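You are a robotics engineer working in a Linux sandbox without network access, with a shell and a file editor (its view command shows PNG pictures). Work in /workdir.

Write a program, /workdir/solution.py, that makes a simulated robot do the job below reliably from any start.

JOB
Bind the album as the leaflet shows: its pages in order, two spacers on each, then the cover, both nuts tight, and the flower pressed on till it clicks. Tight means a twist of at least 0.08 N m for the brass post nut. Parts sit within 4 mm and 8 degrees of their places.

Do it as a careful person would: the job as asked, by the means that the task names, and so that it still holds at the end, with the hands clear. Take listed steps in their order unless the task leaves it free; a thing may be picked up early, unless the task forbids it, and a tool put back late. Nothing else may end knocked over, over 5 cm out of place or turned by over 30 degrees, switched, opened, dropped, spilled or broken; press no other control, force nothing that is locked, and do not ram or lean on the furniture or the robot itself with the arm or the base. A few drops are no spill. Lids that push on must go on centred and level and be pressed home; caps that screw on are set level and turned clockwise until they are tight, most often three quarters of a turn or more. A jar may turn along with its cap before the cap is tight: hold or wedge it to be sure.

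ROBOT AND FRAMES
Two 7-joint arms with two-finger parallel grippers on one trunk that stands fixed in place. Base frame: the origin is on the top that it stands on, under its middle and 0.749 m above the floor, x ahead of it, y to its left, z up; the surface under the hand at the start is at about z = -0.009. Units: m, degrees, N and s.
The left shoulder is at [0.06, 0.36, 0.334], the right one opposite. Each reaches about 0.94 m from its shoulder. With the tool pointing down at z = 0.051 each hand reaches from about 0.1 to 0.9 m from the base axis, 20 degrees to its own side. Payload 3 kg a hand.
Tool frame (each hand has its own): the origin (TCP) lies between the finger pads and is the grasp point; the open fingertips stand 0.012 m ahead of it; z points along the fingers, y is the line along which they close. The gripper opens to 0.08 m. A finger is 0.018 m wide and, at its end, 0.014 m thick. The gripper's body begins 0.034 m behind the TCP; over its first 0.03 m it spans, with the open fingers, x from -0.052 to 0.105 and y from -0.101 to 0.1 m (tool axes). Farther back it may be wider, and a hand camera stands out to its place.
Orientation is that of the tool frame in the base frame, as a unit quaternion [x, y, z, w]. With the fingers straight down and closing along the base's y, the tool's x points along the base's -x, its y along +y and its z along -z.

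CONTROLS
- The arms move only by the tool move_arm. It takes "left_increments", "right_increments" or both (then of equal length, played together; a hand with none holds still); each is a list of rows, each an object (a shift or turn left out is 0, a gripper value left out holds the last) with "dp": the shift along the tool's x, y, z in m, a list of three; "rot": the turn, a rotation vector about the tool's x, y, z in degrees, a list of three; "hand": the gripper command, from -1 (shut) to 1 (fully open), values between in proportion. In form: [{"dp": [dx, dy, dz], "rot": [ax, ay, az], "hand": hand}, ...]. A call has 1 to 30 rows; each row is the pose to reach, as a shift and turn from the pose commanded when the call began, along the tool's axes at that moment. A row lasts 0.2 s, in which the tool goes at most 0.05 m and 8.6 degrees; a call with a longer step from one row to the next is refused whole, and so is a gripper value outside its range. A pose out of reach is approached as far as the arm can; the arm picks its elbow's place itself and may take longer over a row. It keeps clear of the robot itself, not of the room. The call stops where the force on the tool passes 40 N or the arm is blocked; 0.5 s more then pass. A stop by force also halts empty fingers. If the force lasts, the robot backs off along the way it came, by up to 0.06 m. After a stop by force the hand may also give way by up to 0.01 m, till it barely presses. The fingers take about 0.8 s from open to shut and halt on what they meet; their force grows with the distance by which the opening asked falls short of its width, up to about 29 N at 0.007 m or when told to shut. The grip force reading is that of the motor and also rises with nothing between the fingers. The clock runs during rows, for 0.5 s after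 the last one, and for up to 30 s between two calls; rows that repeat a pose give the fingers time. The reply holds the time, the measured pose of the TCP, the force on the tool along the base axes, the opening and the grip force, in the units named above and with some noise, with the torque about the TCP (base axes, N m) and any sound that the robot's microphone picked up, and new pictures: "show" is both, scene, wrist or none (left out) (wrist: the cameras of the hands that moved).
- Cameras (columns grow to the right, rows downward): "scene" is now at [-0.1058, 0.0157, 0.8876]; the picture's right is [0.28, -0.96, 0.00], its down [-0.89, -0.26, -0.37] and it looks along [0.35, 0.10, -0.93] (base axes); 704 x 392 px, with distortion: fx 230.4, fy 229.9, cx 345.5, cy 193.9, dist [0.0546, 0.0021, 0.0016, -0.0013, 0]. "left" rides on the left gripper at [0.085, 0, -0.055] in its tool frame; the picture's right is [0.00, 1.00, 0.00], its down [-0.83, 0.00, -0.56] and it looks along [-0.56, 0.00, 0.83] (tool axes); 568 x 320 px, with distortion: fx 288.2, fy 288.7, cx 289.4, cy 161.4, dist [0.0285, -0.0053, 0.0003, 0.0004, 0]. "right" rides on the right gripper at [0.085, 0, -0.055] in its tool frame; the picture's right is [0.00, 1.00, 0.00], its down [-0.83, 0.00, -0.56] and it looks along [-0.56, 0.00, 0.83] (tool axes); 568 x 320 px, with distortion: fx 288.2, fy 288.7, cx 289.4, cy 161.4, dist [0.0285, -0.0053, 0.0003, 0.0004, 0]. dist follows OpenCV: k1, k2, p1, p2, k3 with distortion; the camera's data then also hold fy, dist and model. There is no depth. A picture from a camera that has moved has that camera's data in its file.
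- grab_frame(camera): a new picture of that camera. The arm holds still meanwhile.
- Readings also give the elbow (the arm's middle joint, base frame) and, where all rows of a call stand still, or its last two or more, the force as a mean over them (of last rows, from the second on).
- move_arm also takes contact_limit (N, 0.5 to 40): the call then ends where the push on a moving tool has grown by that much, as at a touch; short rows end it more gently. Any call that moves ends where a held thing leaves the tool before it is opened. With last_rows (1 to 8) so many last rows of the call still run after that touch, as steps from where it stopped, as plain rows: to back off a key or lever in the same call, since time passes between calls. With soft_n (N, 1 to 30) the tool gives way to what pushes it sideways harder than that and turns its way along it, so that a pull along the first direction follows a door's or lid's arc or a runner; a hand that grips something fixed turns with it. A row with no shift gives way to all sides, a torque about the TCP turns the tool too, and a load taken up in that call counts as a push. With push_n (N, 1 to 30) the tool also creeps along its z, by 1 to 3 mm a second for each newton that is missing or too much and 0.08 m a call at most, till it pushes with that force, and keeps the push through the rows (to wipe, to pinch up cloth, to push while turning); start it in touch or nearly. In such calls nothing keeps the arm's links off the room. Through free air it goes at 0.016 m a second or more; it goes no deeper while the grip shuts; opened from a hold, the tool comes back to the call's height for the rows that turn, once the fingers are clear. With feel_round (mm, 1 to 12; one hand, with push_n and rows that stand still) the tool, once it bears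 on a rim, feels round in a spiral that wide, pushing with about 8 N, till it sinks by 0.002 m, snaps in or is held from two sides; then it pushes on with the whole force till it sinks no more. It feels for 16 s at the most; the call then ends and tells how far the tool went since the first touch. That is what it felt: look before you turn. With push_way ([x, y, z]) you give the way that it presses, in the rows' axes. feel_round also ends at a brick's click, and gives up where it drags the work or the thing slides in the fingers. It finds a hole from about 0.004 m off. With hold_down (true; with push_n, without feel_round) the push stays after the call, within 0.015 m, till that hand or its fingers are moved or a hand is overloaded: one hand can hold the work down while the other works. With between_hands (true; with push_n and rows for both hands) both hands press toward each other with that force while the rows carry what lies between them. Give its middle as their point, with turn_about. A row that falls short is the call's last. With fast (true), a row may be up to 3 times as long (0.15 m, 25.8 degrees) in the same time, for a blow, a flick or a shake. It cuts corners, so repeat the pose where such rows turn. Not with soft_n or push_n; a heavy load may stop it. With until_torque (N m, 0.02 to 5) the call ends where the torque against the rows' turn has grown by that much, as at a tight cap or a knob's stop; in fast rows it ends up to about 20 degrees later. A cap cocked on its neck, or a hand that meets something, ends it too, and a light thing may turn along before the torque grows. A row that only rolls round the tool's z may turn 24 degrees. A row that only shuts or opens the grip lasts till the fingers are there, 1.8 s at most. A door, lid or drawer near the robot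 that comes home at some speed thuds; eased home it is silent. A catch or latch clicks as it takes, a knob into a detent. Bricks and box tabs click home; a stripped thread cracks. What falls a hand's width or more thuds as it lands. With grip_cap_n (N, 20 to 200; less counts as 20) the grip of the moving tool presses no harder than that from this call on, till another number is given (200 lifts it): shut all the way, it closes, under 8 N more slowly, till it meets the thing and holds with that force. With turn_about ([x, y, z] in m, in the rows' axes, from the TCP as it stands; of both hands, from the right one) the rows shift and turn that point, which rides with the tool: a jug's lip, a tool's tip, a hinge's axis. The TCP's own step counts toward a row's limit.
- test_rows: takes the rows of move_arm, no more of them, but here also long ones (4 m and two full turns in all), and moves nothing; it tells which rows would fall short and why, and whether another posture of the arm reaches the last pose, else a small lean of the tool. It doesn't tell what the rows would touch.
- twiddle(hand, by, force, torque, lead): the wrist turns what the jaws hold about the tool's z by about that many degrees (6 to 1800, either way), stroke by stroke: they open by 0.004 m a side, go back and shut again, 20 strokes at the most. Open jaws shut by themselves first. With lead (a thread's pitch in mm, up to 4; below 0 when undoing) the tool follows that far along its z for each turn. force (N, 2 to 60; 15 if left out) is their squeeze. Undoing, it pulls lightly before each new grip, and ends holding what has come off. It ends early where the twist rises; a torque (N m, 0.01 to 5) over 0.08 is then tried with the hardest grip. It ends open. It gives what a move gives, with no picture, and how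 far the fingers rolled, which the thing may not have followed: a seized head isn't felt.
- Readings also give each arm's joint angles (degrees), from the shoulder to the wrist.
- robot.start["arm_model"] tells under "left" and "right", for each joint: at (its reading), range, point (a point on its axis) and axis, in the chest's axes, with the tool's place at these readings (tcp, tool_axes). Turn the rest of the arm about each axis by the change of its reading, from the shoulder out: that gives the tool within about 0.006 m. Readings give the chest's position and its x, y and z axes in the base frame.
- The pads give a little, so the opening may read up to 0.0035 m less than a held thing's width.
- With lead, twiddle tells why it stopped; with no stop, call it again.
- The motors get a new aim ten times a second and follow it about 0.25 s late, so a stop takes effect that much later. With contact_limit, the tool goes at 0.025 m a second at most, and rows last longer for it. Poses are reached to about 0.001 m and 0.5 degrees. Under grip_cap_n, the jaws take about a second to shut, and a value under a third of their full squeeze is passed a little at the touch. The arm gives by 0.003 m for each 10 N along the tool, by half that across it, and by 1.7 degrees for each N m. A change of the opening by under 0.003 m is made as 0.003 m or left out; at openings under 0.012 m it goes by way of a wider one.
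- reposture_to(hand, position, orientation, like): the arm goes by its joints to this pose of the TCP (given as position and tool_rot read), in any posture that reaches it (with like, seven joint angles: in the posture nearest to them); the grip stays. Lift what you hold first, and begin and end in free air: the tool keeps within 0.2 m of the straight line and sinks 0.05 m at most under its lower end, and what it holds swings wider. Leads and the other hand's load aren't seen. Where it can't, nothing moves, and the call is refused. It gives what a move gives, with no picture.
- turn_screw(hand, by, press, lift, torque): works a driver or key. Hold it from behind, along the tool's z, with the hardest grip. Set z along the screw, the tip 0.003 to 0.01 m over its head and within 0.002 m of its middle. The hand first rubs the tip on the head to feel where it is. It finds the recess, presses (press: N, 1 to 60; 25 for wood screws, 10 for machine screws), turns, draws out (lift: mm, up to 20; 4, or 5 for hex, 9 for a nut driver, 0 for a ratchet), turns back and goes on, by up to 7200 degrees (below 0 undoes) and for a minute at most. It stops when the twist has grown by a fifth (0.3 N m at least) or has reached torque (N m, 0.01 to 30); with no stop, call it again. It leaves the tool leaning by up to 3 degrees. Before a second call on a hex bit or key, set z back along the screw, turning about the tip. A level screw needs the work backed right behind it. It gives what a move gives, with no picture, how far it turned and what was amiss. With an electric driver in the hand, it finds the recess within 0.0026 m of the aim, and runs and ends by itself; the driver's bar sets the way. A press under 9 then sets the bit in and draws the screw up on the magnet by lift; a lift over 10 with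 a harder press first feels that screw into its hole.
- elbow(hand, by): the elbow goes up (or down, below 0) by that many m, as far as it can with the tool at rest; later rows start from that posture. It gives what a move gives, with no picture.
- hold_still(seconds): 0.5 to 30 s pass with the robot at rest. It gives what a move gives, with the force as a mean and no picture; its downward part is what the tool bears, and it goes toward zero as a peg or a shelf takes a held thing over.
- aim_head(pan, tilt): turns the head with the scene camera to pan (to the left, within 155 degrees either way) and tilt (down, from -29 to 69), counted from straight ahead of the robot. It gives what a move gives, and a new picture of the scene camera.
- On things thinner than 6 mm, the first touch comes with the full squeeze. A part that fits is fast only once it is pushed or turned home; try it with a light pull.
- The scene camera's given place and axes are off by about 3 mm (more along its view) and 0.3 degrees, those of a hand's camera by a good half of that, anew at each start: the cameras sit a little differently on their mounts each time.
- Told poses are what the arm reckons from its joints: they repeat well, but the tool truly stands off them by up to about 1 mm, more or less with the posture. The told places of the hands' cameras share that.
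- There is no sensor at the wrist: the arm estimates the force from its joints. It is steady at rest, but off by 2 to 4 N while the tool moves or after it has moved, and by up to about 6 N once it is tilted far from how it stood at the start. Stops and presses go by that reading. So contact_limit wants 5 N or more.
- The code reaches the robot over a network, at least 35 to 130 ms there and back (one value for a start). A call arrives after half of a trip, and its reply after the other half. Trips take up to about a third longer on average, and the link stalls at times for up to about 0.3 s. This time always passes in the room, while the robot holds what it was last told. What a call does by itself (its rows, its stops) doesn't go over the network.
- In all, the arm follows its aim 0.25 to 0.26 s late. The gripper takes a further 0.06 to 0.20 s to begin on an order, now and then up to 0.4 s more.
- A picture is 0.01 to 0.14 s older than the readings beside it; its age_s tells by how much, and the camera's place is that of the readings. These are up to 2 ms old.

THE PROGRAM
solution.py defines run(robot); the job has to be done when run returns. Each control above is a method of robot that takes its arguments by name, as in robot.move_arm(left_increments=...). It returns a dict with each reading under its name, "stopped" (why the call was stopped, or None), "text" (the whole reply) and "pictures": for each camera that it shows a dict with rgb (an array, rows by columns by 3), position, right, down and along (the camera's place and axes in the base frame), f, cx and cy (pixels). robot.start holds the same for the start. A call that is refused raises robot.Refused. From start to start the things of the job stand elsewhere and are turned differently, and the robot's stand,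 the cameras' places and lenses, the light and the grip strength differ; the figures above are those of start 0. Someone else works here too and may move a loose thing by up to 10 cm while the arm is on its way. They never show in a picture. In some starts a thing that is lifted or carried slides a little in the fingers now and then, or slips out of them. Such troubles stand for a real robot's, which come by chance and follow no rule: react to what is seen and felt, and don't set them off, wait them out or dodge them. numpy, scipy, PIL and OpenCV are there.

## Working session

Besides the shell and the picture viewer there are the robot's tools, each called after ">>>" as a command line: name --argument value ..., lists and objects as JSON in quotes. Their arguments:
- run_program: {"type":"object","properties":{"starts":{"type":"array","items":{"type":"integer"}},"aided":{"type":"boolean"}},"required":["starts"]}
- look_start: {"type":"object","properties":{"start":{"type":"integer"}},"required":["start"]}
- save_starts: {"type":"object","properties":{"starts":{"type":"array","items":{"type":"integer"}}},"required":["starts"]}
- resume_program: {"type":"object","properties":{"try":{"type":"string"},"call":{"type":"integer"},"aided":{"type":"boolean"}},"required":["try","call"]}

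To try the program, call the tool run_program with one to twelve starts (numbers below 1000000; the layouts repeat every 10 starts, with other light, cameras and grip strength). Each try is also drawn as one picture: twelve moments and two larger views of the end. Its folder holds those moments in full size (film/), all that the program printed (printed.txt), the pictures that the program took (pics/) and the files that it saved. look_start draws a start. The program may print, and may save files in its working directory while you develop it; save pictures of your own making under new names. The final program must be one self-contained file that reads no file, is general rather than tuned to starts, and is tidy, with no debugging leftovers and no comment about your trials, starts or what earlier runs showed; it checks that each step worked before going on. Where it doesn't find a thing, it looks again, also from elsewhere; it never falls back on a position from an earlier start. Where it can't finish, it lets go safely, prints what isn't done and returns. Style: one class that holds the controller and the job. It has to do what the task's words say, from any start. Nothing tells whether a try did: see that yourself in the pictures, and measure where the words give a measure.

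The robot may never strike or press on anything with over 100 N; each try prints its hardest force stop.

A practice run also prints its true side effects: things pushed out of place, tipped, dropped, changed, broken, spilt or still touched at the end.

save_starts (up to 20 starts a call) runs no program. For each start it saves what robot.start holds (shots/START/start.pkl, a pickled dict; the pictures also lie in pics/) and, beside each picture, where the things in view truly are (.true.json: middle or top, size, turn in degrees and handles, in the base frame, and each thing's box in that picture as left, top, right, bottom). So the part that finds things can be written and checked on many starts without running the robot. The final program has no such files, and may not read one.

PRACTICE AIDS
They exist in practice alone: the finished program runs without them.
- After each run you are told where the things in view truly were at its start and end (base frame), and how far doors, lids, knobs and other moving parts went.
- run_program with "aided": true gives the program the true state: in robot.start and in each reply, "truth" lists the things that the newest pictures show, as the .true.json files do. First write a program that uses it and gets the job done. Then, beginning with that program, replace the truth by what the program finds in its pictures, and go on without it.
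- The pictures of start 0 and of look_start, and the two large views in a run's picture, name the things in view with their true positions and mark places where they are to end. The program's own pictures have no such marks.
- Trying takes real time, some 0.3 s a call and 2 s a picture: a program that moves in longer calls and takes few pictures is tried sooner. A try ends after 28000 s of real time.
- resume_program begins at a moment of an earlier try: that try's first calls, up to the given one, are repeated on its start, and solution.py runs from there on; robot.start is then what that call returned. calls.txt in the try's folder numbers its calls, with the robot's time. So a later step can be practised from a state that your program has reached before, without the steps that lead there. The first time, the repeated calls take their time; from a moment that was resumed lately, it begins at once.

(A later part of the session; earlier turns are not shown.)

View /workdir/v/a.png

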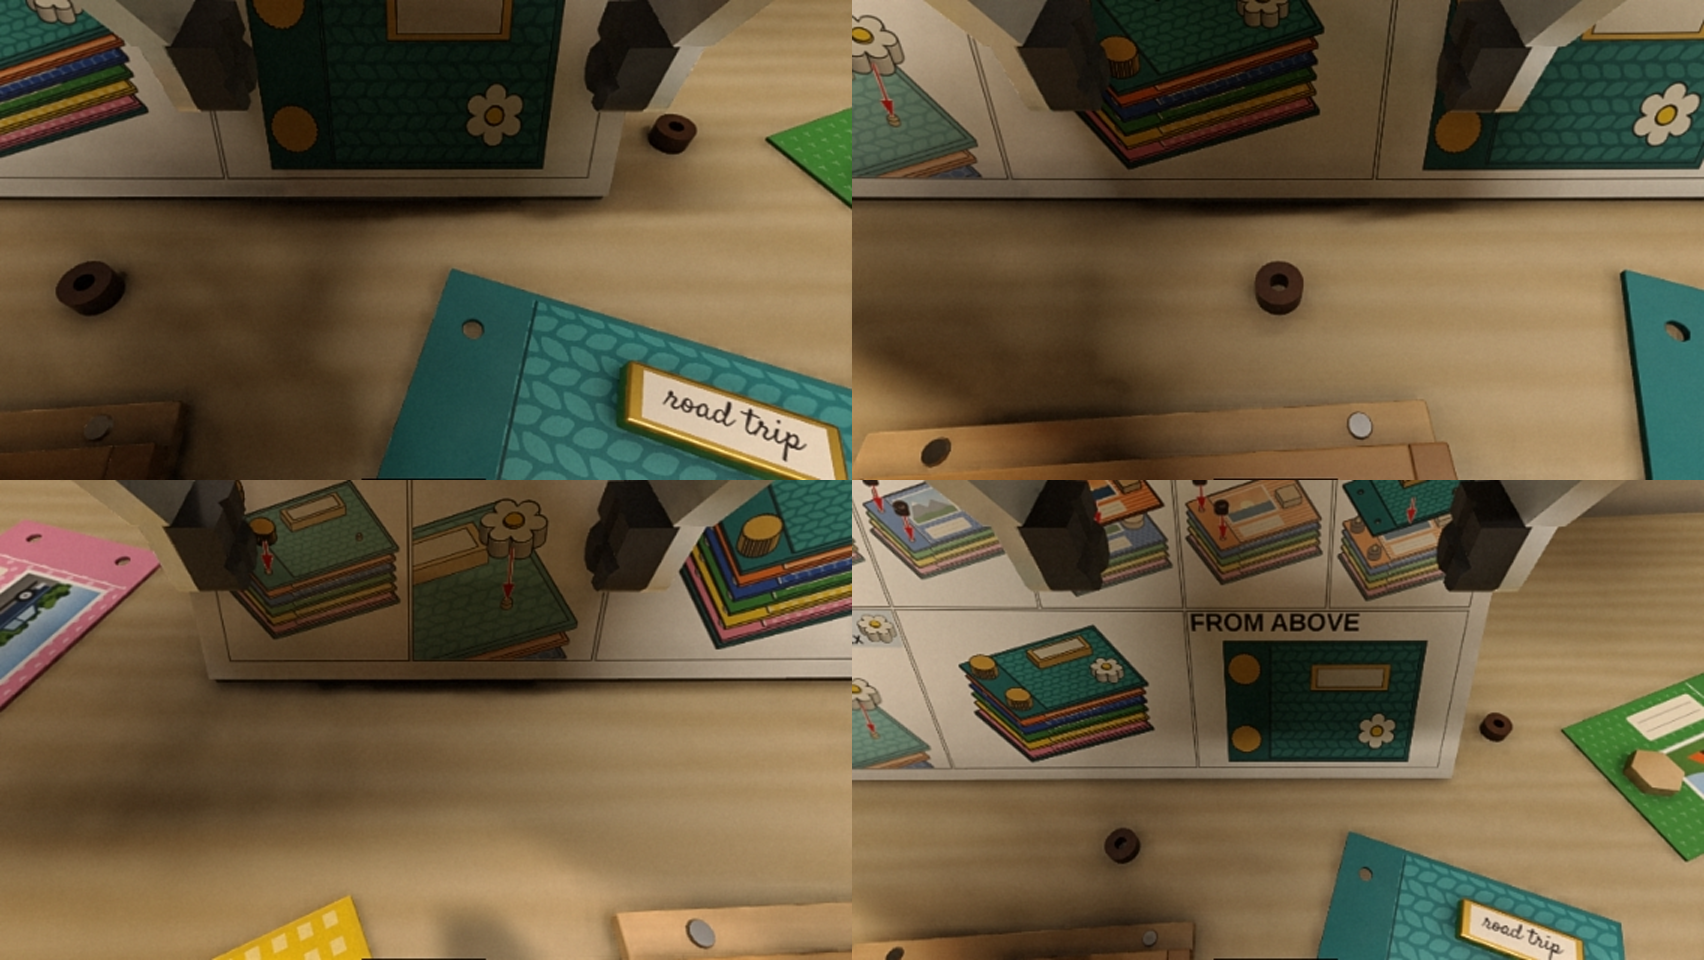

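```bash
cd /workdir; ls; ls src dev runs; cat src/a_head.py src/b_kit.py
```

```text
dev
pics
runs
shots
solution.py
src
start0
v
dev:
base.py
fing.py
fing2.py
geo.py
geo2.py
kin.py
plan_view.py
stats.py
t8.py
ta.py
truth.pkl
tv.py
tv1.py
tv2.py
tv3.py
tv4.py
tv5.py
tv6.py
tv7.py
u.py

runs:
002_start1
003_start0
003_start1
003_start2
003_start3
003_start4
003_start5
003_start6
003_start7
003_start8
003_start9
004_start5
005_start5
006_start1
007_start10
007_start11
007_start12
007_start13
007_start14
007_start15
007_start16
007_start17
007_start18
007_start19
008_start2
008_start7
009_start10
009_start2

src:
a_head.py
b_kit.py
c_vis.py
d_arm.py
"""Binds the post album: five pages with two spacers on each, the cover, two nuts and the flower.

Lengths are in metres and angles in degrees. The pose of a thing is (x, y, z, yaw, pitch) of the
middle of its underside in the base frame.
"""
import heapq
import itertools
from types import SimpleNamespace

import cv2
import numpy as np
from scipy.spatial.transform import Rotation

# ---------------------------------------------------------------------------- the album kit

PAGES = ('pink', 'yellow', 'green', 'blue', 'orange')  # in the leaflet's order
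SHEETS = PAGES + ('cover',)
SMALL_PARTS = ('spacer', 'nut', 'flower')
SIZE = {**{page: (0.126, 0.086, 0.002) for page in PAGES},
        'cover': (0.13, 0.09, 0.003), 'board': (0.13, 0.09, 0.003),
        'spacer': (0.016, 0.016, 0.008), 'nut': (0.022, 0.022, 0.011), 'flower': (0.0276, 0.0276, 0.009)}
LAYER = SIZE['pink'][2] + SIZE['spacer'][2]

# Places on a sheet or the board, from its middle; rectangles are (x0, x1, y0, y1).
HOLES = np.array([(-0.052, 0.026, 0), (-0.052, -0.026, 0)])
STUD = np.array([0.041, -0.021, SIZE['cover'][2]])
PHOTO = (-0.032, 0.027, -0.0091, 0.0357)
CAPTION = (-0.029, 0.023, -0.035, -0.0165)
CHIP = (0.033, 0.055, -0.011, 0.011)
LABEL = (-0.008, 0.044, 0.011, 0.029)
HANDLE_HEIGHT = 0.008  # of a page's wooden chip and of the cover's label
HOLE_RADIUS, PIN_RADIUS, PETAL_RADIUS, HEART_RADIUS = 0.00325, 0.0024, 0.0047, 0.0044
CHAMFER = 0.001  # at the tips of the posts and the stud
STUD_HEIGHT = 0.004
BOARD_FACE, POST_TOP = 0.009, 0.068  # above the table
JIG = (0.154, 0.134, 0.016)
LEAFLET = (0.42, 0.193, 0.265)
LEAFLET_RUN = 0.153  # how far the top of its face stands behind the foot

# Redness and yellowness, counted from those of pale wood.
WOOD = np.array([0.13, 0.24], np.float32)
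COLOURS = {'pink': (0.38, -0.32), 'yellow': (0.12, 0.66), 'green': (-0.72, 0.5), 'blue': (-0.45, -0.87),
           'orange': (0.62, 0.33), 'cover': (-0.8, -0.21), 'board': (-0.83, -0.21)}


# ---------------------------------------------------------------------------- geometry

def rot_z(angle):
    c, s = np.cos(np.radians(angle)), np.sin(np.radians(angle))
    o = np.zeros_like(c)
    return np.stack([c, -s, o, s, c, o, o, o, o + 1], -1).reshape(np.shape(c) + (3, 3))


def rot_y(angle):
    c, s = np.cos(np.radians(angle)), np.sin(np.radians(angle))
    o = np.zeros_like(c)
    return np.stack([c, o, s, o, o + 1, o, -s, o, c], -1).reshape(np.shape(c) + (3, 3))


def wrap(angle, period=360):
    return (angle + period / 2) % period - period / 2


def heading(vector):
    return np.degrees(np.arctan2(vector[1], vector[0]))


def length(vectors):
    return np.linalg.norm(vectors, axis=-1)


def up(height):
    return np.array([0, 0, height], float)


def axes_of(pose):
    return rot_z(pose[..., 3]) @ rot_y(pose[..., 4])


def on(pose, points):
    """Where points of a thing are when it has this pose."""
    return pose[:3] + np.asarray(points) @ axes_of(pose).T


def shifted(pose, point):
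    """The pose of a point of a thing."""
    return np.r_[on(pose, point), pose[3:]]


def block(pose, size, rounding=0.0):
    """A solid that stands on the pose: a box, or with rounding an upright cylinder."""
    half = np.array(size, float) / 2
    return on(pose, up(half[2])), axes_of(pose), half - (rounding, rounding, 0), rounding


def distance_to(blocks, points):
    """From each point to the nearest of the solids; 0 inside of one."""
    nearest = np.full(np.shape(points)[:-1], np.inf)
    for middle, axes, half, rounding in blocks:
        out = np.maximum(np.abs((points - middle) @ axes) - half, 0)
        nearest = np.minimum(nearest, np.hypot(np.maximum(length(out[..., :2]) - rounding, 0), out[..., 2]))
    return nearest


def blocks_of(kind, pose):
    if kind in SMALL_PARTS:
        return [block(pose, SIZE[kind], SIZE[kind][0] / 2)]
    size = (0.052, 0.018, HANDLE_HEIGHT) if kind == 'cover' else (0.027, 0.027, HANDLE_HEIGHT)
    return [block(pose, SIZE[kind]), block(shifted(pose, handle_of(kind)), size)]


def handle_of(kind):
    """The foot of what the fingers take, in the thing's own frame."""
    if kind in SMALL_PARTS:
        return np.zeros(3)
    x0, x1, y0, y1 = LABEL if kind == 'cover' else CHIP
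    return np.array([(x0 + x1) / 2, (y0 + y1) / 2, SIZE[kind][2]])


def underside(kind):
    """Points spread over the underside of a thing."""
    long, wide, _ = SIZE[kind]
    return np.array(list(itertools.product(np.linspace(-long / 2, long / 2, 2 + int(long / 0.02)),
                                           np.linspace(-wide / 2, wide / 2, 2 + int(wide / 0.02)), [0])))
```

```bash
cd /workdir; cat src/c_vis.py
```

```text
# ---------------------------------------------------------------------------- outlines
# An outline has one row for each point: its place (3), the normal that points away from the
# thing's colour (3), and how much lower the edge is seen where that side faces the camera.

def line_edge(start, end, normal, count, drop=0.0):
    return np.c_[np.linspace(start, end, count + 2)[1:-1], np.tile([*normal, drop], (count, 1))]


def box_edge(rectangle, z, drop=0.0, sense=1):
    x0, x1, y0, y1 = rectangle
    along, across = int((x1 - x0) / 0.004), int((y1 - y0) / 0.004)
    return np.vstack([line_edge((x0, y0, z), (x1, y0, z), (0, -sense, 0), along, drop),
                      line_edge((x0, y1, z), (x1, y1, z), (0, sense, 0), along, drop),
                      line_edge((x0, y0, z), (x0, y1, z), (-sense, 0, 0), across, drop),
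                      line_edge((x1, y0, z), (x1, y1, z), (sense, 0, 0), across, drop)])


def round_edge(middle, radius, drop=0.0, sense=1, angles=range(0, 360, 12)):
    outward = rot_z(np.array(angles, float))[:, :, 0]
    return np.c_[middle + radius * outward, sense * outward, np.full(len(outward), drop)]


def outline_of(kind):
    long, wide, high = SIZE[kind]
    if kind == 'flower':
        return np.vstack([round_edge(rot_z(petal) @ (long / 2 - PETAL_RADIUS, 0, high), PETAL_RADIUS, high,
                                     angles=range(petal - 60, petal + 61, 30)) for petal in range(0, 360, 60)])
    if kind in SMALL_PARTS:
        return round_edge(up(high), long / 2, high)
    edges = [box_edge((-long / 2, long / 2, -wide / 2, wide / 2), high, high)]
    if kind in SHEETS:
        edges += [round_edge(hole + up(high), HOLE_RADIUS, high, -1, range(0, 360, 30)) for hole in HOLES]
    if kind in PAGES:
        edges += [box_edge(PHOTO, high, sense=-1), box_edge(CAPTION, high, sense=-1)]
    return np.vstack(edges)


def leaflet_outline():
    wide, deep, high = LEAFLET
    side, foot, rise = np.array([wide / 2, 0, 0]), np.array([0, -deep / 2, 0]), np.array([0, LEAFLET_RUN, high])
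    return np.vstack([line_edge(foot - side, foot + side, -rise / length(rise), 24),
                      line_edge(foot + rise - side, foot + rise + side, rise / length(rise), 24),
                      line_edge(foot - side, foot + rise - side, (-1, 0, 0), 18),
                      line_edge(foot + side, foot + rise + side, (1, 0, 0), 18)])


def fingertip_outline():
    """The far and the inner edge of each dark pad of the open gripper, in the tool frame."""
    return np.vstack([edge for side in (-1, 1) for edge in (
        line_edge((0.0085, 0.041 * side, 0.0095), (0.0085, 0.049 * side, 0.0095), (0.65, 0, 0.76), 6),
        line_edge((-0.0037, 0.04 * side, 0.0125), (-0.0057, 0.04 * side, 0.0095), (0, -side, 0), 6))])


def pin_outline(height, bearing):
    """A post or the stud from its tip down, for a camera that looks along the bearing."""
    sides = [rot_z(bearing + turn)[:, 0] for turn in (-90, 90)]
    return np.vstack([line_edge(PIN_RADIUS * side - up(CHAMFER), PIN_RADIUS * side - up(height), side, 10)
                      for side in sides]
                     + [round_edge(-up(CHAMFER), PIN_RADIUS, angles=bearing + np.linspace(-70, 70, 14))])


# ---------------------------------------------------------------------------- pictures

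CAMERA_PLACE = np.array([0.0852, 0, -0.0554])
CAMERA_AXES = np.array([(0, 1, 0), (-0.827, 0, -0.5622), (-0.5622, 0, 0.827)])
FINGER = np.array([(x, y, z) for x in (-0.011, 0.011)
                   for y, z in ((-0.001, 0.012), (0.015, 0.012), (-0.001, -0.01), (0.031, -0.026), (0.01, -0.034))])


def project(view, points):
    """The pixels of points; those far outside the field of view get (-1, -1)."""
    local = (np.asarray(points) - view.position).astype(np.float32) @ view.axes.T.astype(np.float32)
    depth = np.maximum(local[..., 2], 1e-3)
    x, y = local[..., 0] / depth, local[..., 1] / depth
    k1, k2, p1, p2, k3 = view.distortion
    r2 = np.minimum(x * x + y * y, 4)
    gain = 1 + r2 * (k1 + r2 * (k2 + r2 * k3))
    pixels = np.stack([view.f * (x * gain + 2 * p1 * x * y + p2 * (r2 + 2 * x * x)) + view.cx,
                       view.fy * (y * gain + p1 * (r2 + 2 * y * y) + 2 * p2 * x * y) + view.cy], -1)
    return np.where((r2 < 4)[..., None], pixels, -1).astype(np.float32)


def sample(view, image, points):
    """The values of an image at a two-dimensional array of points; NaN where they aren't seen."""
    return cv2.remap(image, project(view, points), None, cv2.INTER_LINEAR, borderValue=(np.nan,) * 4)


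def make_view(picture, gap=None, mount_error=(0, 0, 0)):
    """A picture as tones (log brightness, redness, yellowness), with its camera.

    For a hand's camera, gap is the opening of the fingers, which are blanked out."""
    rgb = cv2.GaussianBlur(np.asarray(picture['rgb'], np.float32), (0, 0), 0.6) + 6
    mean = rgb.mean(2, keepdims=True)
    view = SimpleNamespace(
        tones=np.dstack([np.log(mean), -np.diff(rgb) / mean - WOOD]),
        position=np.array(picture['position'], float),
        axes=np.array([picture['right'], picture['down'], picture['along']], float),
        f=picture['f'], fy=picture.get('fy', picture['f']), cx=picture['cx'], cy=picture['cy'],
        distortion=[float(k) for k in picture.get('dist', [0] * 5)])
    view.tool_axes = view.axes.T @ CAMERA_AXES
    view.tcp = view.position - view.tool_axes @ CAMERA_PLACE
    view.position = view.position + view.tool_axes @ mount_error
    for side in (-1, 1) if gap is not None else ():
        corners = view.tcp + ((FINGER + (0, gap / 2, 0)) * (1, side, 1)) @ view.tool_axes.T
        cv2.fillConvexPoly(view.tones, cv2.convexHull(project(view, corners).round().astype(int)), (np.nan,) * 3)
    return view


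def likeness(tones, kind):
    """An image that is higher on a thing of this kind than around it."""
    light, red, yellow = np.moveaxis(tones, -1, 0)
    if kind in COLOURS:
        a, b = (float(c) for c in COLOURS[kind] / np.sum(np.square(COLOURS[kind])))
        return np.clip(a * red + b * yellow - np.abs(a * yellow - b * red), 0, 1)
    if kind == 'spacer':
        return 1.5 * red - light - 2 * np.maximum(yellow - 0.15, 0)
    if kind == 'nut':
        return 2 * yellow + 3 * np.maximum(light - 5.2, 0)
    if kind in ('flower', 'leaflet'):
        return light - 3 * np.hypot(red + 0.08, yellow + 0.16)
    if kind == 'finger':
        return -np.exp(light) / 250
    return 0.7 * tones  # shiny brass takes any colour, so every change counts


def contrasts(view, image, outline, poses, reach):
    """For each pose and each point of an outline, the image just inside less the image just outside."""
    turn = axes_of(poses).transpose(0, 2, 1)
    points, normals = poses[:, None, :3] + outline[:, :3] @ turn, outline[:, 3:6] @ turn
    facing = np.sum(normals * (view.position - points), -1) > 0
    points = points - (facing * outline[:, 6])[..., None] * turn[:, None, 2]
    step = sample(view, image, points - reach * normals) - sample(view, image, points + reach * normals)
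    return length(step) if image.ndim == 3 else step


def fit(views, kind, outline, pose, spread):
    """The pose near the given one at which the outline lies best on edges of that kind.

    Also gives the contrast that is found there at each point of the outline."""
    images = [likeness(view.tones, kind) for view in views]
    pixel = np.mean([length(pose[:3] - view.position) / view.f for view in views])

    def steps(poses, reach):
        return np.hstack([contrasts(view, image, outline, poses, reach) for view, image in zip(views, images)])

    dice = np.random.default_rng(0)
    lever = np.radians(length(outline[:, :2]).max()) / 2
    scatter = np.diag(np.square(spread))
    for _ in range(14):
        poses = dice.multivariate_normal(pose, scatter, 250, check_valid='ignore')
        doubt = np.max(np.sqrt(np.diag(scatter)) * (1, 1, 0.5, lever, lever))
        score = np.nansum(np.tanh(2 * steps(poses, np.clip(doubt, 1.2 * pixel, 8 * pixel))), 1)
        best = poses[np.argsort(-score)[:25]]
        scatter = 0.7 * (best - pose).T @ (best - pose) / len(best) + 0.3 * scatter
        pose = best.mean(0)
    return pose, steps(pose[None], 2 * pixel)[0]


def support(steps, least):
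    """The share of an outline's visible points that have an edge; nothing if most of it is hidden."""
    seen = steps[~np.isnan(steps)]
    return np.mean(seen > least) if len(seen) > 0.3 * len(steps) else 0.0


def top_view(view, z, cell):
    """The level plane at height z that a camera sees steeply enough: its points and their tones."""
    reach = 1.7 * (view.position[2] - z)
    steps = np.arange(-reach, reach, cell)
    points = np.stack(np.meshgrid(view.position[0] + steps, view.position[1] + steps, z), -1)[:, :, 0]
    tones = sample(view, view.tones, points)
    tones[length(points[..., :2] - view.position[:2]) > reach] = np.nan
    x, y, wide, high = cv2.boundingRect(np.isfinite(tones[..., 0]).astype(np.uint8))
    return points[y:y + high + 1, x:x + wide + 1], tones[y:y + high + 1, x:x + wide + 1]


def peaks(image, apart, least, most):
    """Rows and columns of the highest local peaks of an image."""
    image = image.copy()
    for _ in range(most):
        _, value, _, (column, row) = cv2.minMaxLoc(image)
        if value < least:
            return
        yield row, column
        cv2.circle(image, (column, row), int(apart), least - 1, -1)


def sheet_stencil(kind, yaw, cell, half):
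    """Weights that add up to 1 on a sheet's colour and to -1 where it can't be."""
    steps = np.arange(-half, half + 1) * cell
    x, y, _ = np.moveaxis(np.stack(np.meshgrid(steps, steps, 0), -1)[:, :, 0] @ rot_z(yaw), -1, 0)

    def within(x0, x1, y0, y1, rim=0.0):
        return (x > x0 - rim) & (x < x1 + rim) & (y > y0 - rim) & (y < y1 + rim)

    long, wide, _ = SIZE[kind]
    border = (-long / 2, long / 2, -wide / 2, wide / 2)
    coloured, plain = within(*border), [within(*border, 0.009) & ~within(*border)]
    if kind in PAGES:
        plain.append(within(*CAPTION) | within(*CHIP))
        coloured &= ~within(*PHOTO)
    elif kind == 'cover':
        plain.append(within(*LABEL))
    coloured &= ~plain[-1]
    return (coloured / coloured.sum() - np.mean([part / part.sum() for part in plain], 0)).astype(np.float32)


def find_sheets(view, kinds, z):
    """Yields (kind, pose, score) for the sheets of these kinds that seem to lie at height z."""
    cell, half, room = 0.003, 31, 50
    points, tones = top_view(view, z + SIZE['cover'][2], cell)
    for kind in kinds:
        image = np.pad(np.nan_to_num(np.clip(2.5 * likeness(tones, kind) - 0.4, 0, 1), nan=0.2), room,
                       constant_values=0.2)
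        for row, column in peaks(cv2.blur(image, (25, 25))[room:-room, room:-room], 25, 0.25, 3):
            patch = image[row:row + 2 * room + 1, column:column + 2 * room + 1]
            matches = {yaw: cv2.minMaxLoc(cv2.matchTemplate(patch, sheet_stencil(kind, yaw, cell, half), cv2.TM_CCORR))
                       for yaw in range(-180, 180, 6)}
            yaw = max(matches, key=lambda turn: matches[turn][1])
            _, match, _, corner = matches[yaw]
            if match < 0.35:
                continue
            rough = np.r_[points[row, column, :2] + (np.array(corner) + half - room) * cell, z, yaw, 0]
            pose, score = judge(view, kind, rough)
            yield kind, pose, match * score


def judge(view, kind, rough, doubt=0.002):
    """The pose of a thing near a rough one, and how much it looks like its kind there (0 to 1)."""
    outline = outline_of(kind)
    turn = {'spacer': 0, 'nut': 0, 'flower': 15}.get(kind, 2.5)
    pose, steps = fit([view], kind, outline, rough, (doubt, doubt, 0, turn, 0))
    if kind not in SMALL_PARTS or not support(steps, 0.1):
        return pose, support(steps, 0.1)
    wide, _, high = SIZE[kind]
    face, heart = (sample(view, view.tones, on(pose, round_edge(up(high), radius)[None, :, :3]))[0]
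                   for radius in (0.33 * wide, 0.001))
    light, red, yellow = np.median(face[np.isfinite(face[:, 0])], 0) if np.isfinite(face).any() else face[0]
    spot = np.median(heart, 0) - (light, red, yellow)
    coloured = {'spacer': 0 < red < 0.6 and -0.2 < yellow < 0.25 and spot[0] < 0.3,
                'nut': -0.2 < red < 0.6 and (yellow > 0.15 or light > 5.35) and np.abs(spot).max() < 0.15,
                'flower': -0.2 < red < 0.08 and -0.3 < yellow < 0.05 and spot[2] > 0.12}[kind]
    return pose, coloured * support(steps, max(0.12, 0.3 * np.nanmedian(steps)))


def find_small_parts(view, z, possible):
    """Yields (kind, pose, score) for the small parts that seem to lie at height z, where that is possible."""
    cell = 0.002
    points, tones = top_view(view, z + 0.005, cell)
    for kind in SMALL_PARTS:
        image = likeness(tones, kind)
        image = np.nan_to_num(image, nan=np.nanmedian(image))
        radius = SIZE[kind][0] / 2 / cell
        blurred = cv2.GaussianBlur(image, (0, 0), radius / 2.5)
        around = [np.roll(blurred, np.round(2 * radius * rot_z(turn)[:2, 0]).astype(int), (0, 1))
                  for turn in range(0, 360, 30)]
        for row, column in peaks(blurred - np.sort(around, 0)[-2], 2 * radius, 0.12, 40):
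            rough = np.r_[points[row, column, :2], z, 0, 0]
            if possible(rough[:3]):
                yield kind, *judge(view, kind, rough)
```

```bash
cd /workdir; cat src/d_arm.py
```

```text
# ---------------------------------------------------------------------------- the arms
# The figures are those of the right arm; the left one is its mirror image.

HANDS = ('left', 'right')
OTHER = {'left': 'right', 'right': 'left'}
MIRROR = {'left': np.diag([1.0, -1.0, 1.0]), 'right': np.eye(3)}
FOOT, SHOULDER = np.array([0.06, -0.36, 0]), np.array([0.06, -0.36, 0.334])
UPPER_ARM, FOREARM, WRIST = np.array([(0.0825, 0, 0.316), (-0.0825, 0, 0.384), (-0.088, 0, 0.207)])
JOINT_ENDS = np.array([(-164, 164), (-99, 99), (-164, 164), (30, 174), (-164, 164), (-33, 179), (-209, 119)])
FINGERTIP, FINGER_HALF_WIDTH, PALM, FULL_GAP = 0.012, 0.009, 0.034, 0.08

# Balls that cover the arm: link, middle in the link's frame, radius. Link 7 is the tool.
BALLS = np.array(
    [(0, 0, 0, .01, .072), (0, 0, 0, .055, .066), (0, 0, 0, .1, .06), (0, -.06, 0, .07, .06),
     (0, -.09, .03, .02, .065), (0, -.09, -.03, .02, .065), (0, 0, .065, -.005, .032), (0, 0, -.065, -.005, .032),
     (1, 0, 0, -.19, .057), (1, 0, 0, -.15, .057), (1, 0, -.015, -.115, .057), (1, 0, -.05, -.06, .052),
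     (1, 0, -.075, 0, .056), (1, 0, -.025, 0, .057),
     (2, 0, .025, 0, .057), (2, 0, .075, 0, .056), (2, 0, .05, .06, .052), (2, 0, .012, .12, .057),
     (2, 0, 0, .17, .057),
     (3, 0, 0, .216, .057), (3, .015, .015, .256, .052), (3, .0825, .06, .316, .052), (3, .0825, .02, .316, .052),
     (4, 0, -.02, 0, .052), (4, 0, -.06, 0, .052), (4, -.0825, 0, .095, .056), (4, -.07, -.015, .06, .052),
     (5, 0, 0, -.22, .054), (5, 0, .05, -.18, .04), (5, 0, .075, -.13, .032), (5, 0, .085, -.085, .034),
     (5, 0, .09, -.045, .037), (5, 0, .08, 0, .05), (5, 0, .035, 0, .05), (5, 0, -.005, 0, .05),
     (6, -.088, 0, -.035, .047), (6, -.088, 0, .01, .047), (7, 0, 0, -.16, .046), (7, 0, 0, -.13, .046),
     (7, .09, 0, -.064, .025), (7, .06, 0, -.09, .015), (7, -.028, 0, -.065, .026), (7, 0, -.065, -.125, .028)]
    + [(7, 0, y, z, r) for y in (-.077, -.04, 0, .04, .077) for z, r in ((-.058, .025), (-.088, .028))]
    + [(7, 0, side * y, z, r) for side in (-1, 1) for y, z, r in ((.021, 0, .013), (.03, -.025, .016))])
LINK, RADIUS = BALLS[:, 0].astype(int), BALLS[:, 4]
MAY_MEET = np.nonzero((LINK[:, None] <= 2) & (LINK >= 5) | (LINK[:, None] == 5) & (LINK == 7) & (BALLS[:, 3] > -.1))
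MAST = [block(np.array([0, 0, -0.01, 0, 0]), (0.108, 0.108, 0.065), 0.054),
        block(np.array([-0.045, 0, 0.05, 0, 0]), (0.17, 0.07, 0.07)),
        block(np.array([-0.025, 0, 0.12, 0, -7]), (0.05, 0.05, 0.68)),
        block(np.array([-0.12, 0, 0.78, 0, 0]), (0.2, 0.2, 0.2))]


def tool_axes(yaw, lean=0.0):
    """Fingers down with the camera looking along yaw; leaning turns the camera to look more steeply."""
    return rot_z(yaw) @ rot_y(180 + lean)


def turn_between(start, end):
    """The rotation vector from one orientation to another, about the first one's axes."""
    return Rotation.from_matrix(np.swapaxes(start, -1, -2) @ end).as_rotvec(degrees=True)


def link_frames(hand, joints):
    """Origins and axes of the foot, the six links and the tool, for each row of joint angles."""
    joints = np.atleast_2d(joints)
    axes = [rot_z(np.zeros(len(joints)))]
    for number in range(7):
        axes.append(axes[-1] @ (rot_y if number % 2 else rot_z)(joints[:, number]))
    shoulder = axes[0] @ SHOULDER
    elbow = shoulder + axes[3] @ UPPER_ARM
    wrist = elbow + axes[4] @ FOREARM
    origins = [axes[0] @ FOOT, shoulder, shoulder, shoulder, elbow, wrist, wrist, wrist + axes[6] @ WRIST]
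    return np.stack(origins, 1) @ MIRROR[hand], MIRROR[hand] @ np.stack(axes, 1) @ MIRROR[hand]


def ball_middles(hand, joints):
    origins, axes = link_frames(hand, joints)
    return origins[:, LINK] + np.einsum('nkij,kj->nki', axes[:, LINK], BALLS[:, 1:4] @ MIRROR[hand])


def joint_room(joints):
    """How far the joint that is nearest to an end is from it."""
    return np.minimum(joints - JOINT_ENDS[:, 0], JOINT_ENDS[:, 1] - joints).min(-1)


def awkwardness(joints):
    """A cost for a swung elbow, a stretched arm and joints near their ends."""
    return (np.abs(joints[..., 2]) / 60 + np.abs(joints[..., 4]) / 30
            + np.maximum(0, 65 - joints[..., 3]) / 20 + np.maximum(0, 8 - joint_room(joints)) / 2)


def postures(hand, position, axes):
    """Joint angles that reach a pose of the tool, the least awkward first."""
    position, axes = MIRROR[hand] @ position, MIRROR[hand] @ axes @ MIRROR[hand]
    plain = heading(position - SHOULDER) - heading(np.cross(axes[:, 1], up(1)))
    q7 = np.arange(JOINT_ENDS[6, 0] - 1, JOINT_ENDS[6, 1], 3.0) + plain % 3
    frame6 = axes @ rot_z(-q7)
    reach = position - frame6 @ WRIST - SHOULDER
    upper, fore = length(UPPER_ARM), length(FOREARM)
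    found = []
    with np.errstate(invalid='ignore'):
        q4 = np.degrees(np.arccos((length(reach) ** 2 - upper ** 2 - fore ** 2) / (2 * upper * fore))
                        + np.arctan2(UPPER_ARM[0], UPPER_ARM[2]) - np.arctan2(FOREARM[0], FOREARM[2]))
        reach4, reach6 = rot_y(-q4) @ UPPER_ARM + FOREARM, np.einsum('nji,nj->ni', frame6, reach)
        for wrist_side, shoulder_side in itertools.product((1, -1), repeat=2):
            q6 = np.degrees(wrist_side * np.arccos(reach4[:, 2] / np.hypot(reach6[:, 0], reach6[:, 2]))
                            - np.arctan2(reach6[:, 0], reach6[:, 2]))
            q5 = wrap(heading(reach4.T) - heading(np.einsum('nij,nj->in', rot_y(q6), reach6)))
            frame3 = frame6 @ rot_y(-q6) @ rot_z(-q5) @ rot_y(-q4)
            q1 = heading(shoulder_side * frame3[:, :, 2].T)
            q2 = shoulder_side * np.degrees(np.arccos(frame3[:, 2, 2]))
            q3 = heading(shoulder_side * (frame3[:, 2] * (-1, 1, 1)).T)
            found.append(np.stack([q1, q2, q3, q4, q5, wrap(q6), q7], 1))
    found = np.vstack(found)
    found = found[joint_room(found) > 3]
    return found[np.argsort(awkwardness(found))]


def follow(hand, joints, position, axes):
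    """Where these postures go when rows take the tool to a nearby pose: by the least joint motion."""
    for _ in range(3):
        origins, frames = link_frames(hand, joints)
        hinges = np.stack([frames[:, k + 1, :, 1] if k % 2 else MIRROR[hand][1, 1] * frames[:, k + 1, :, 2]
                           for k in range(7)], 1)
        jacobian = np.dstack([np.cross(hinges, origins[:, 7:] - origins[:, 1:]), hinges])
        error = np.c_[position - origins[:, 7], Rotation.from_matrix(axes @ frames[:, 7].transpose(0, 2, 1)).as_rotvec()]
        joints = joints + np.degrees(np.einsum('ni,nij->nj', error, np.linalg.pinv(jacobian)))
    return joints


def ring_posture(hand, inward, radius, height, lean=0.0):
    """The plain posture with the tool at this bearing and distance from the arm's own foot."""
    yaw = inward * MIRROR[hand][1, 1]
    return postures(hand, MIRROR[hand] @ FOOT + rot_z(yaw) @ (radius, 0, height), tool_axes(yaw, lean))[0]
```

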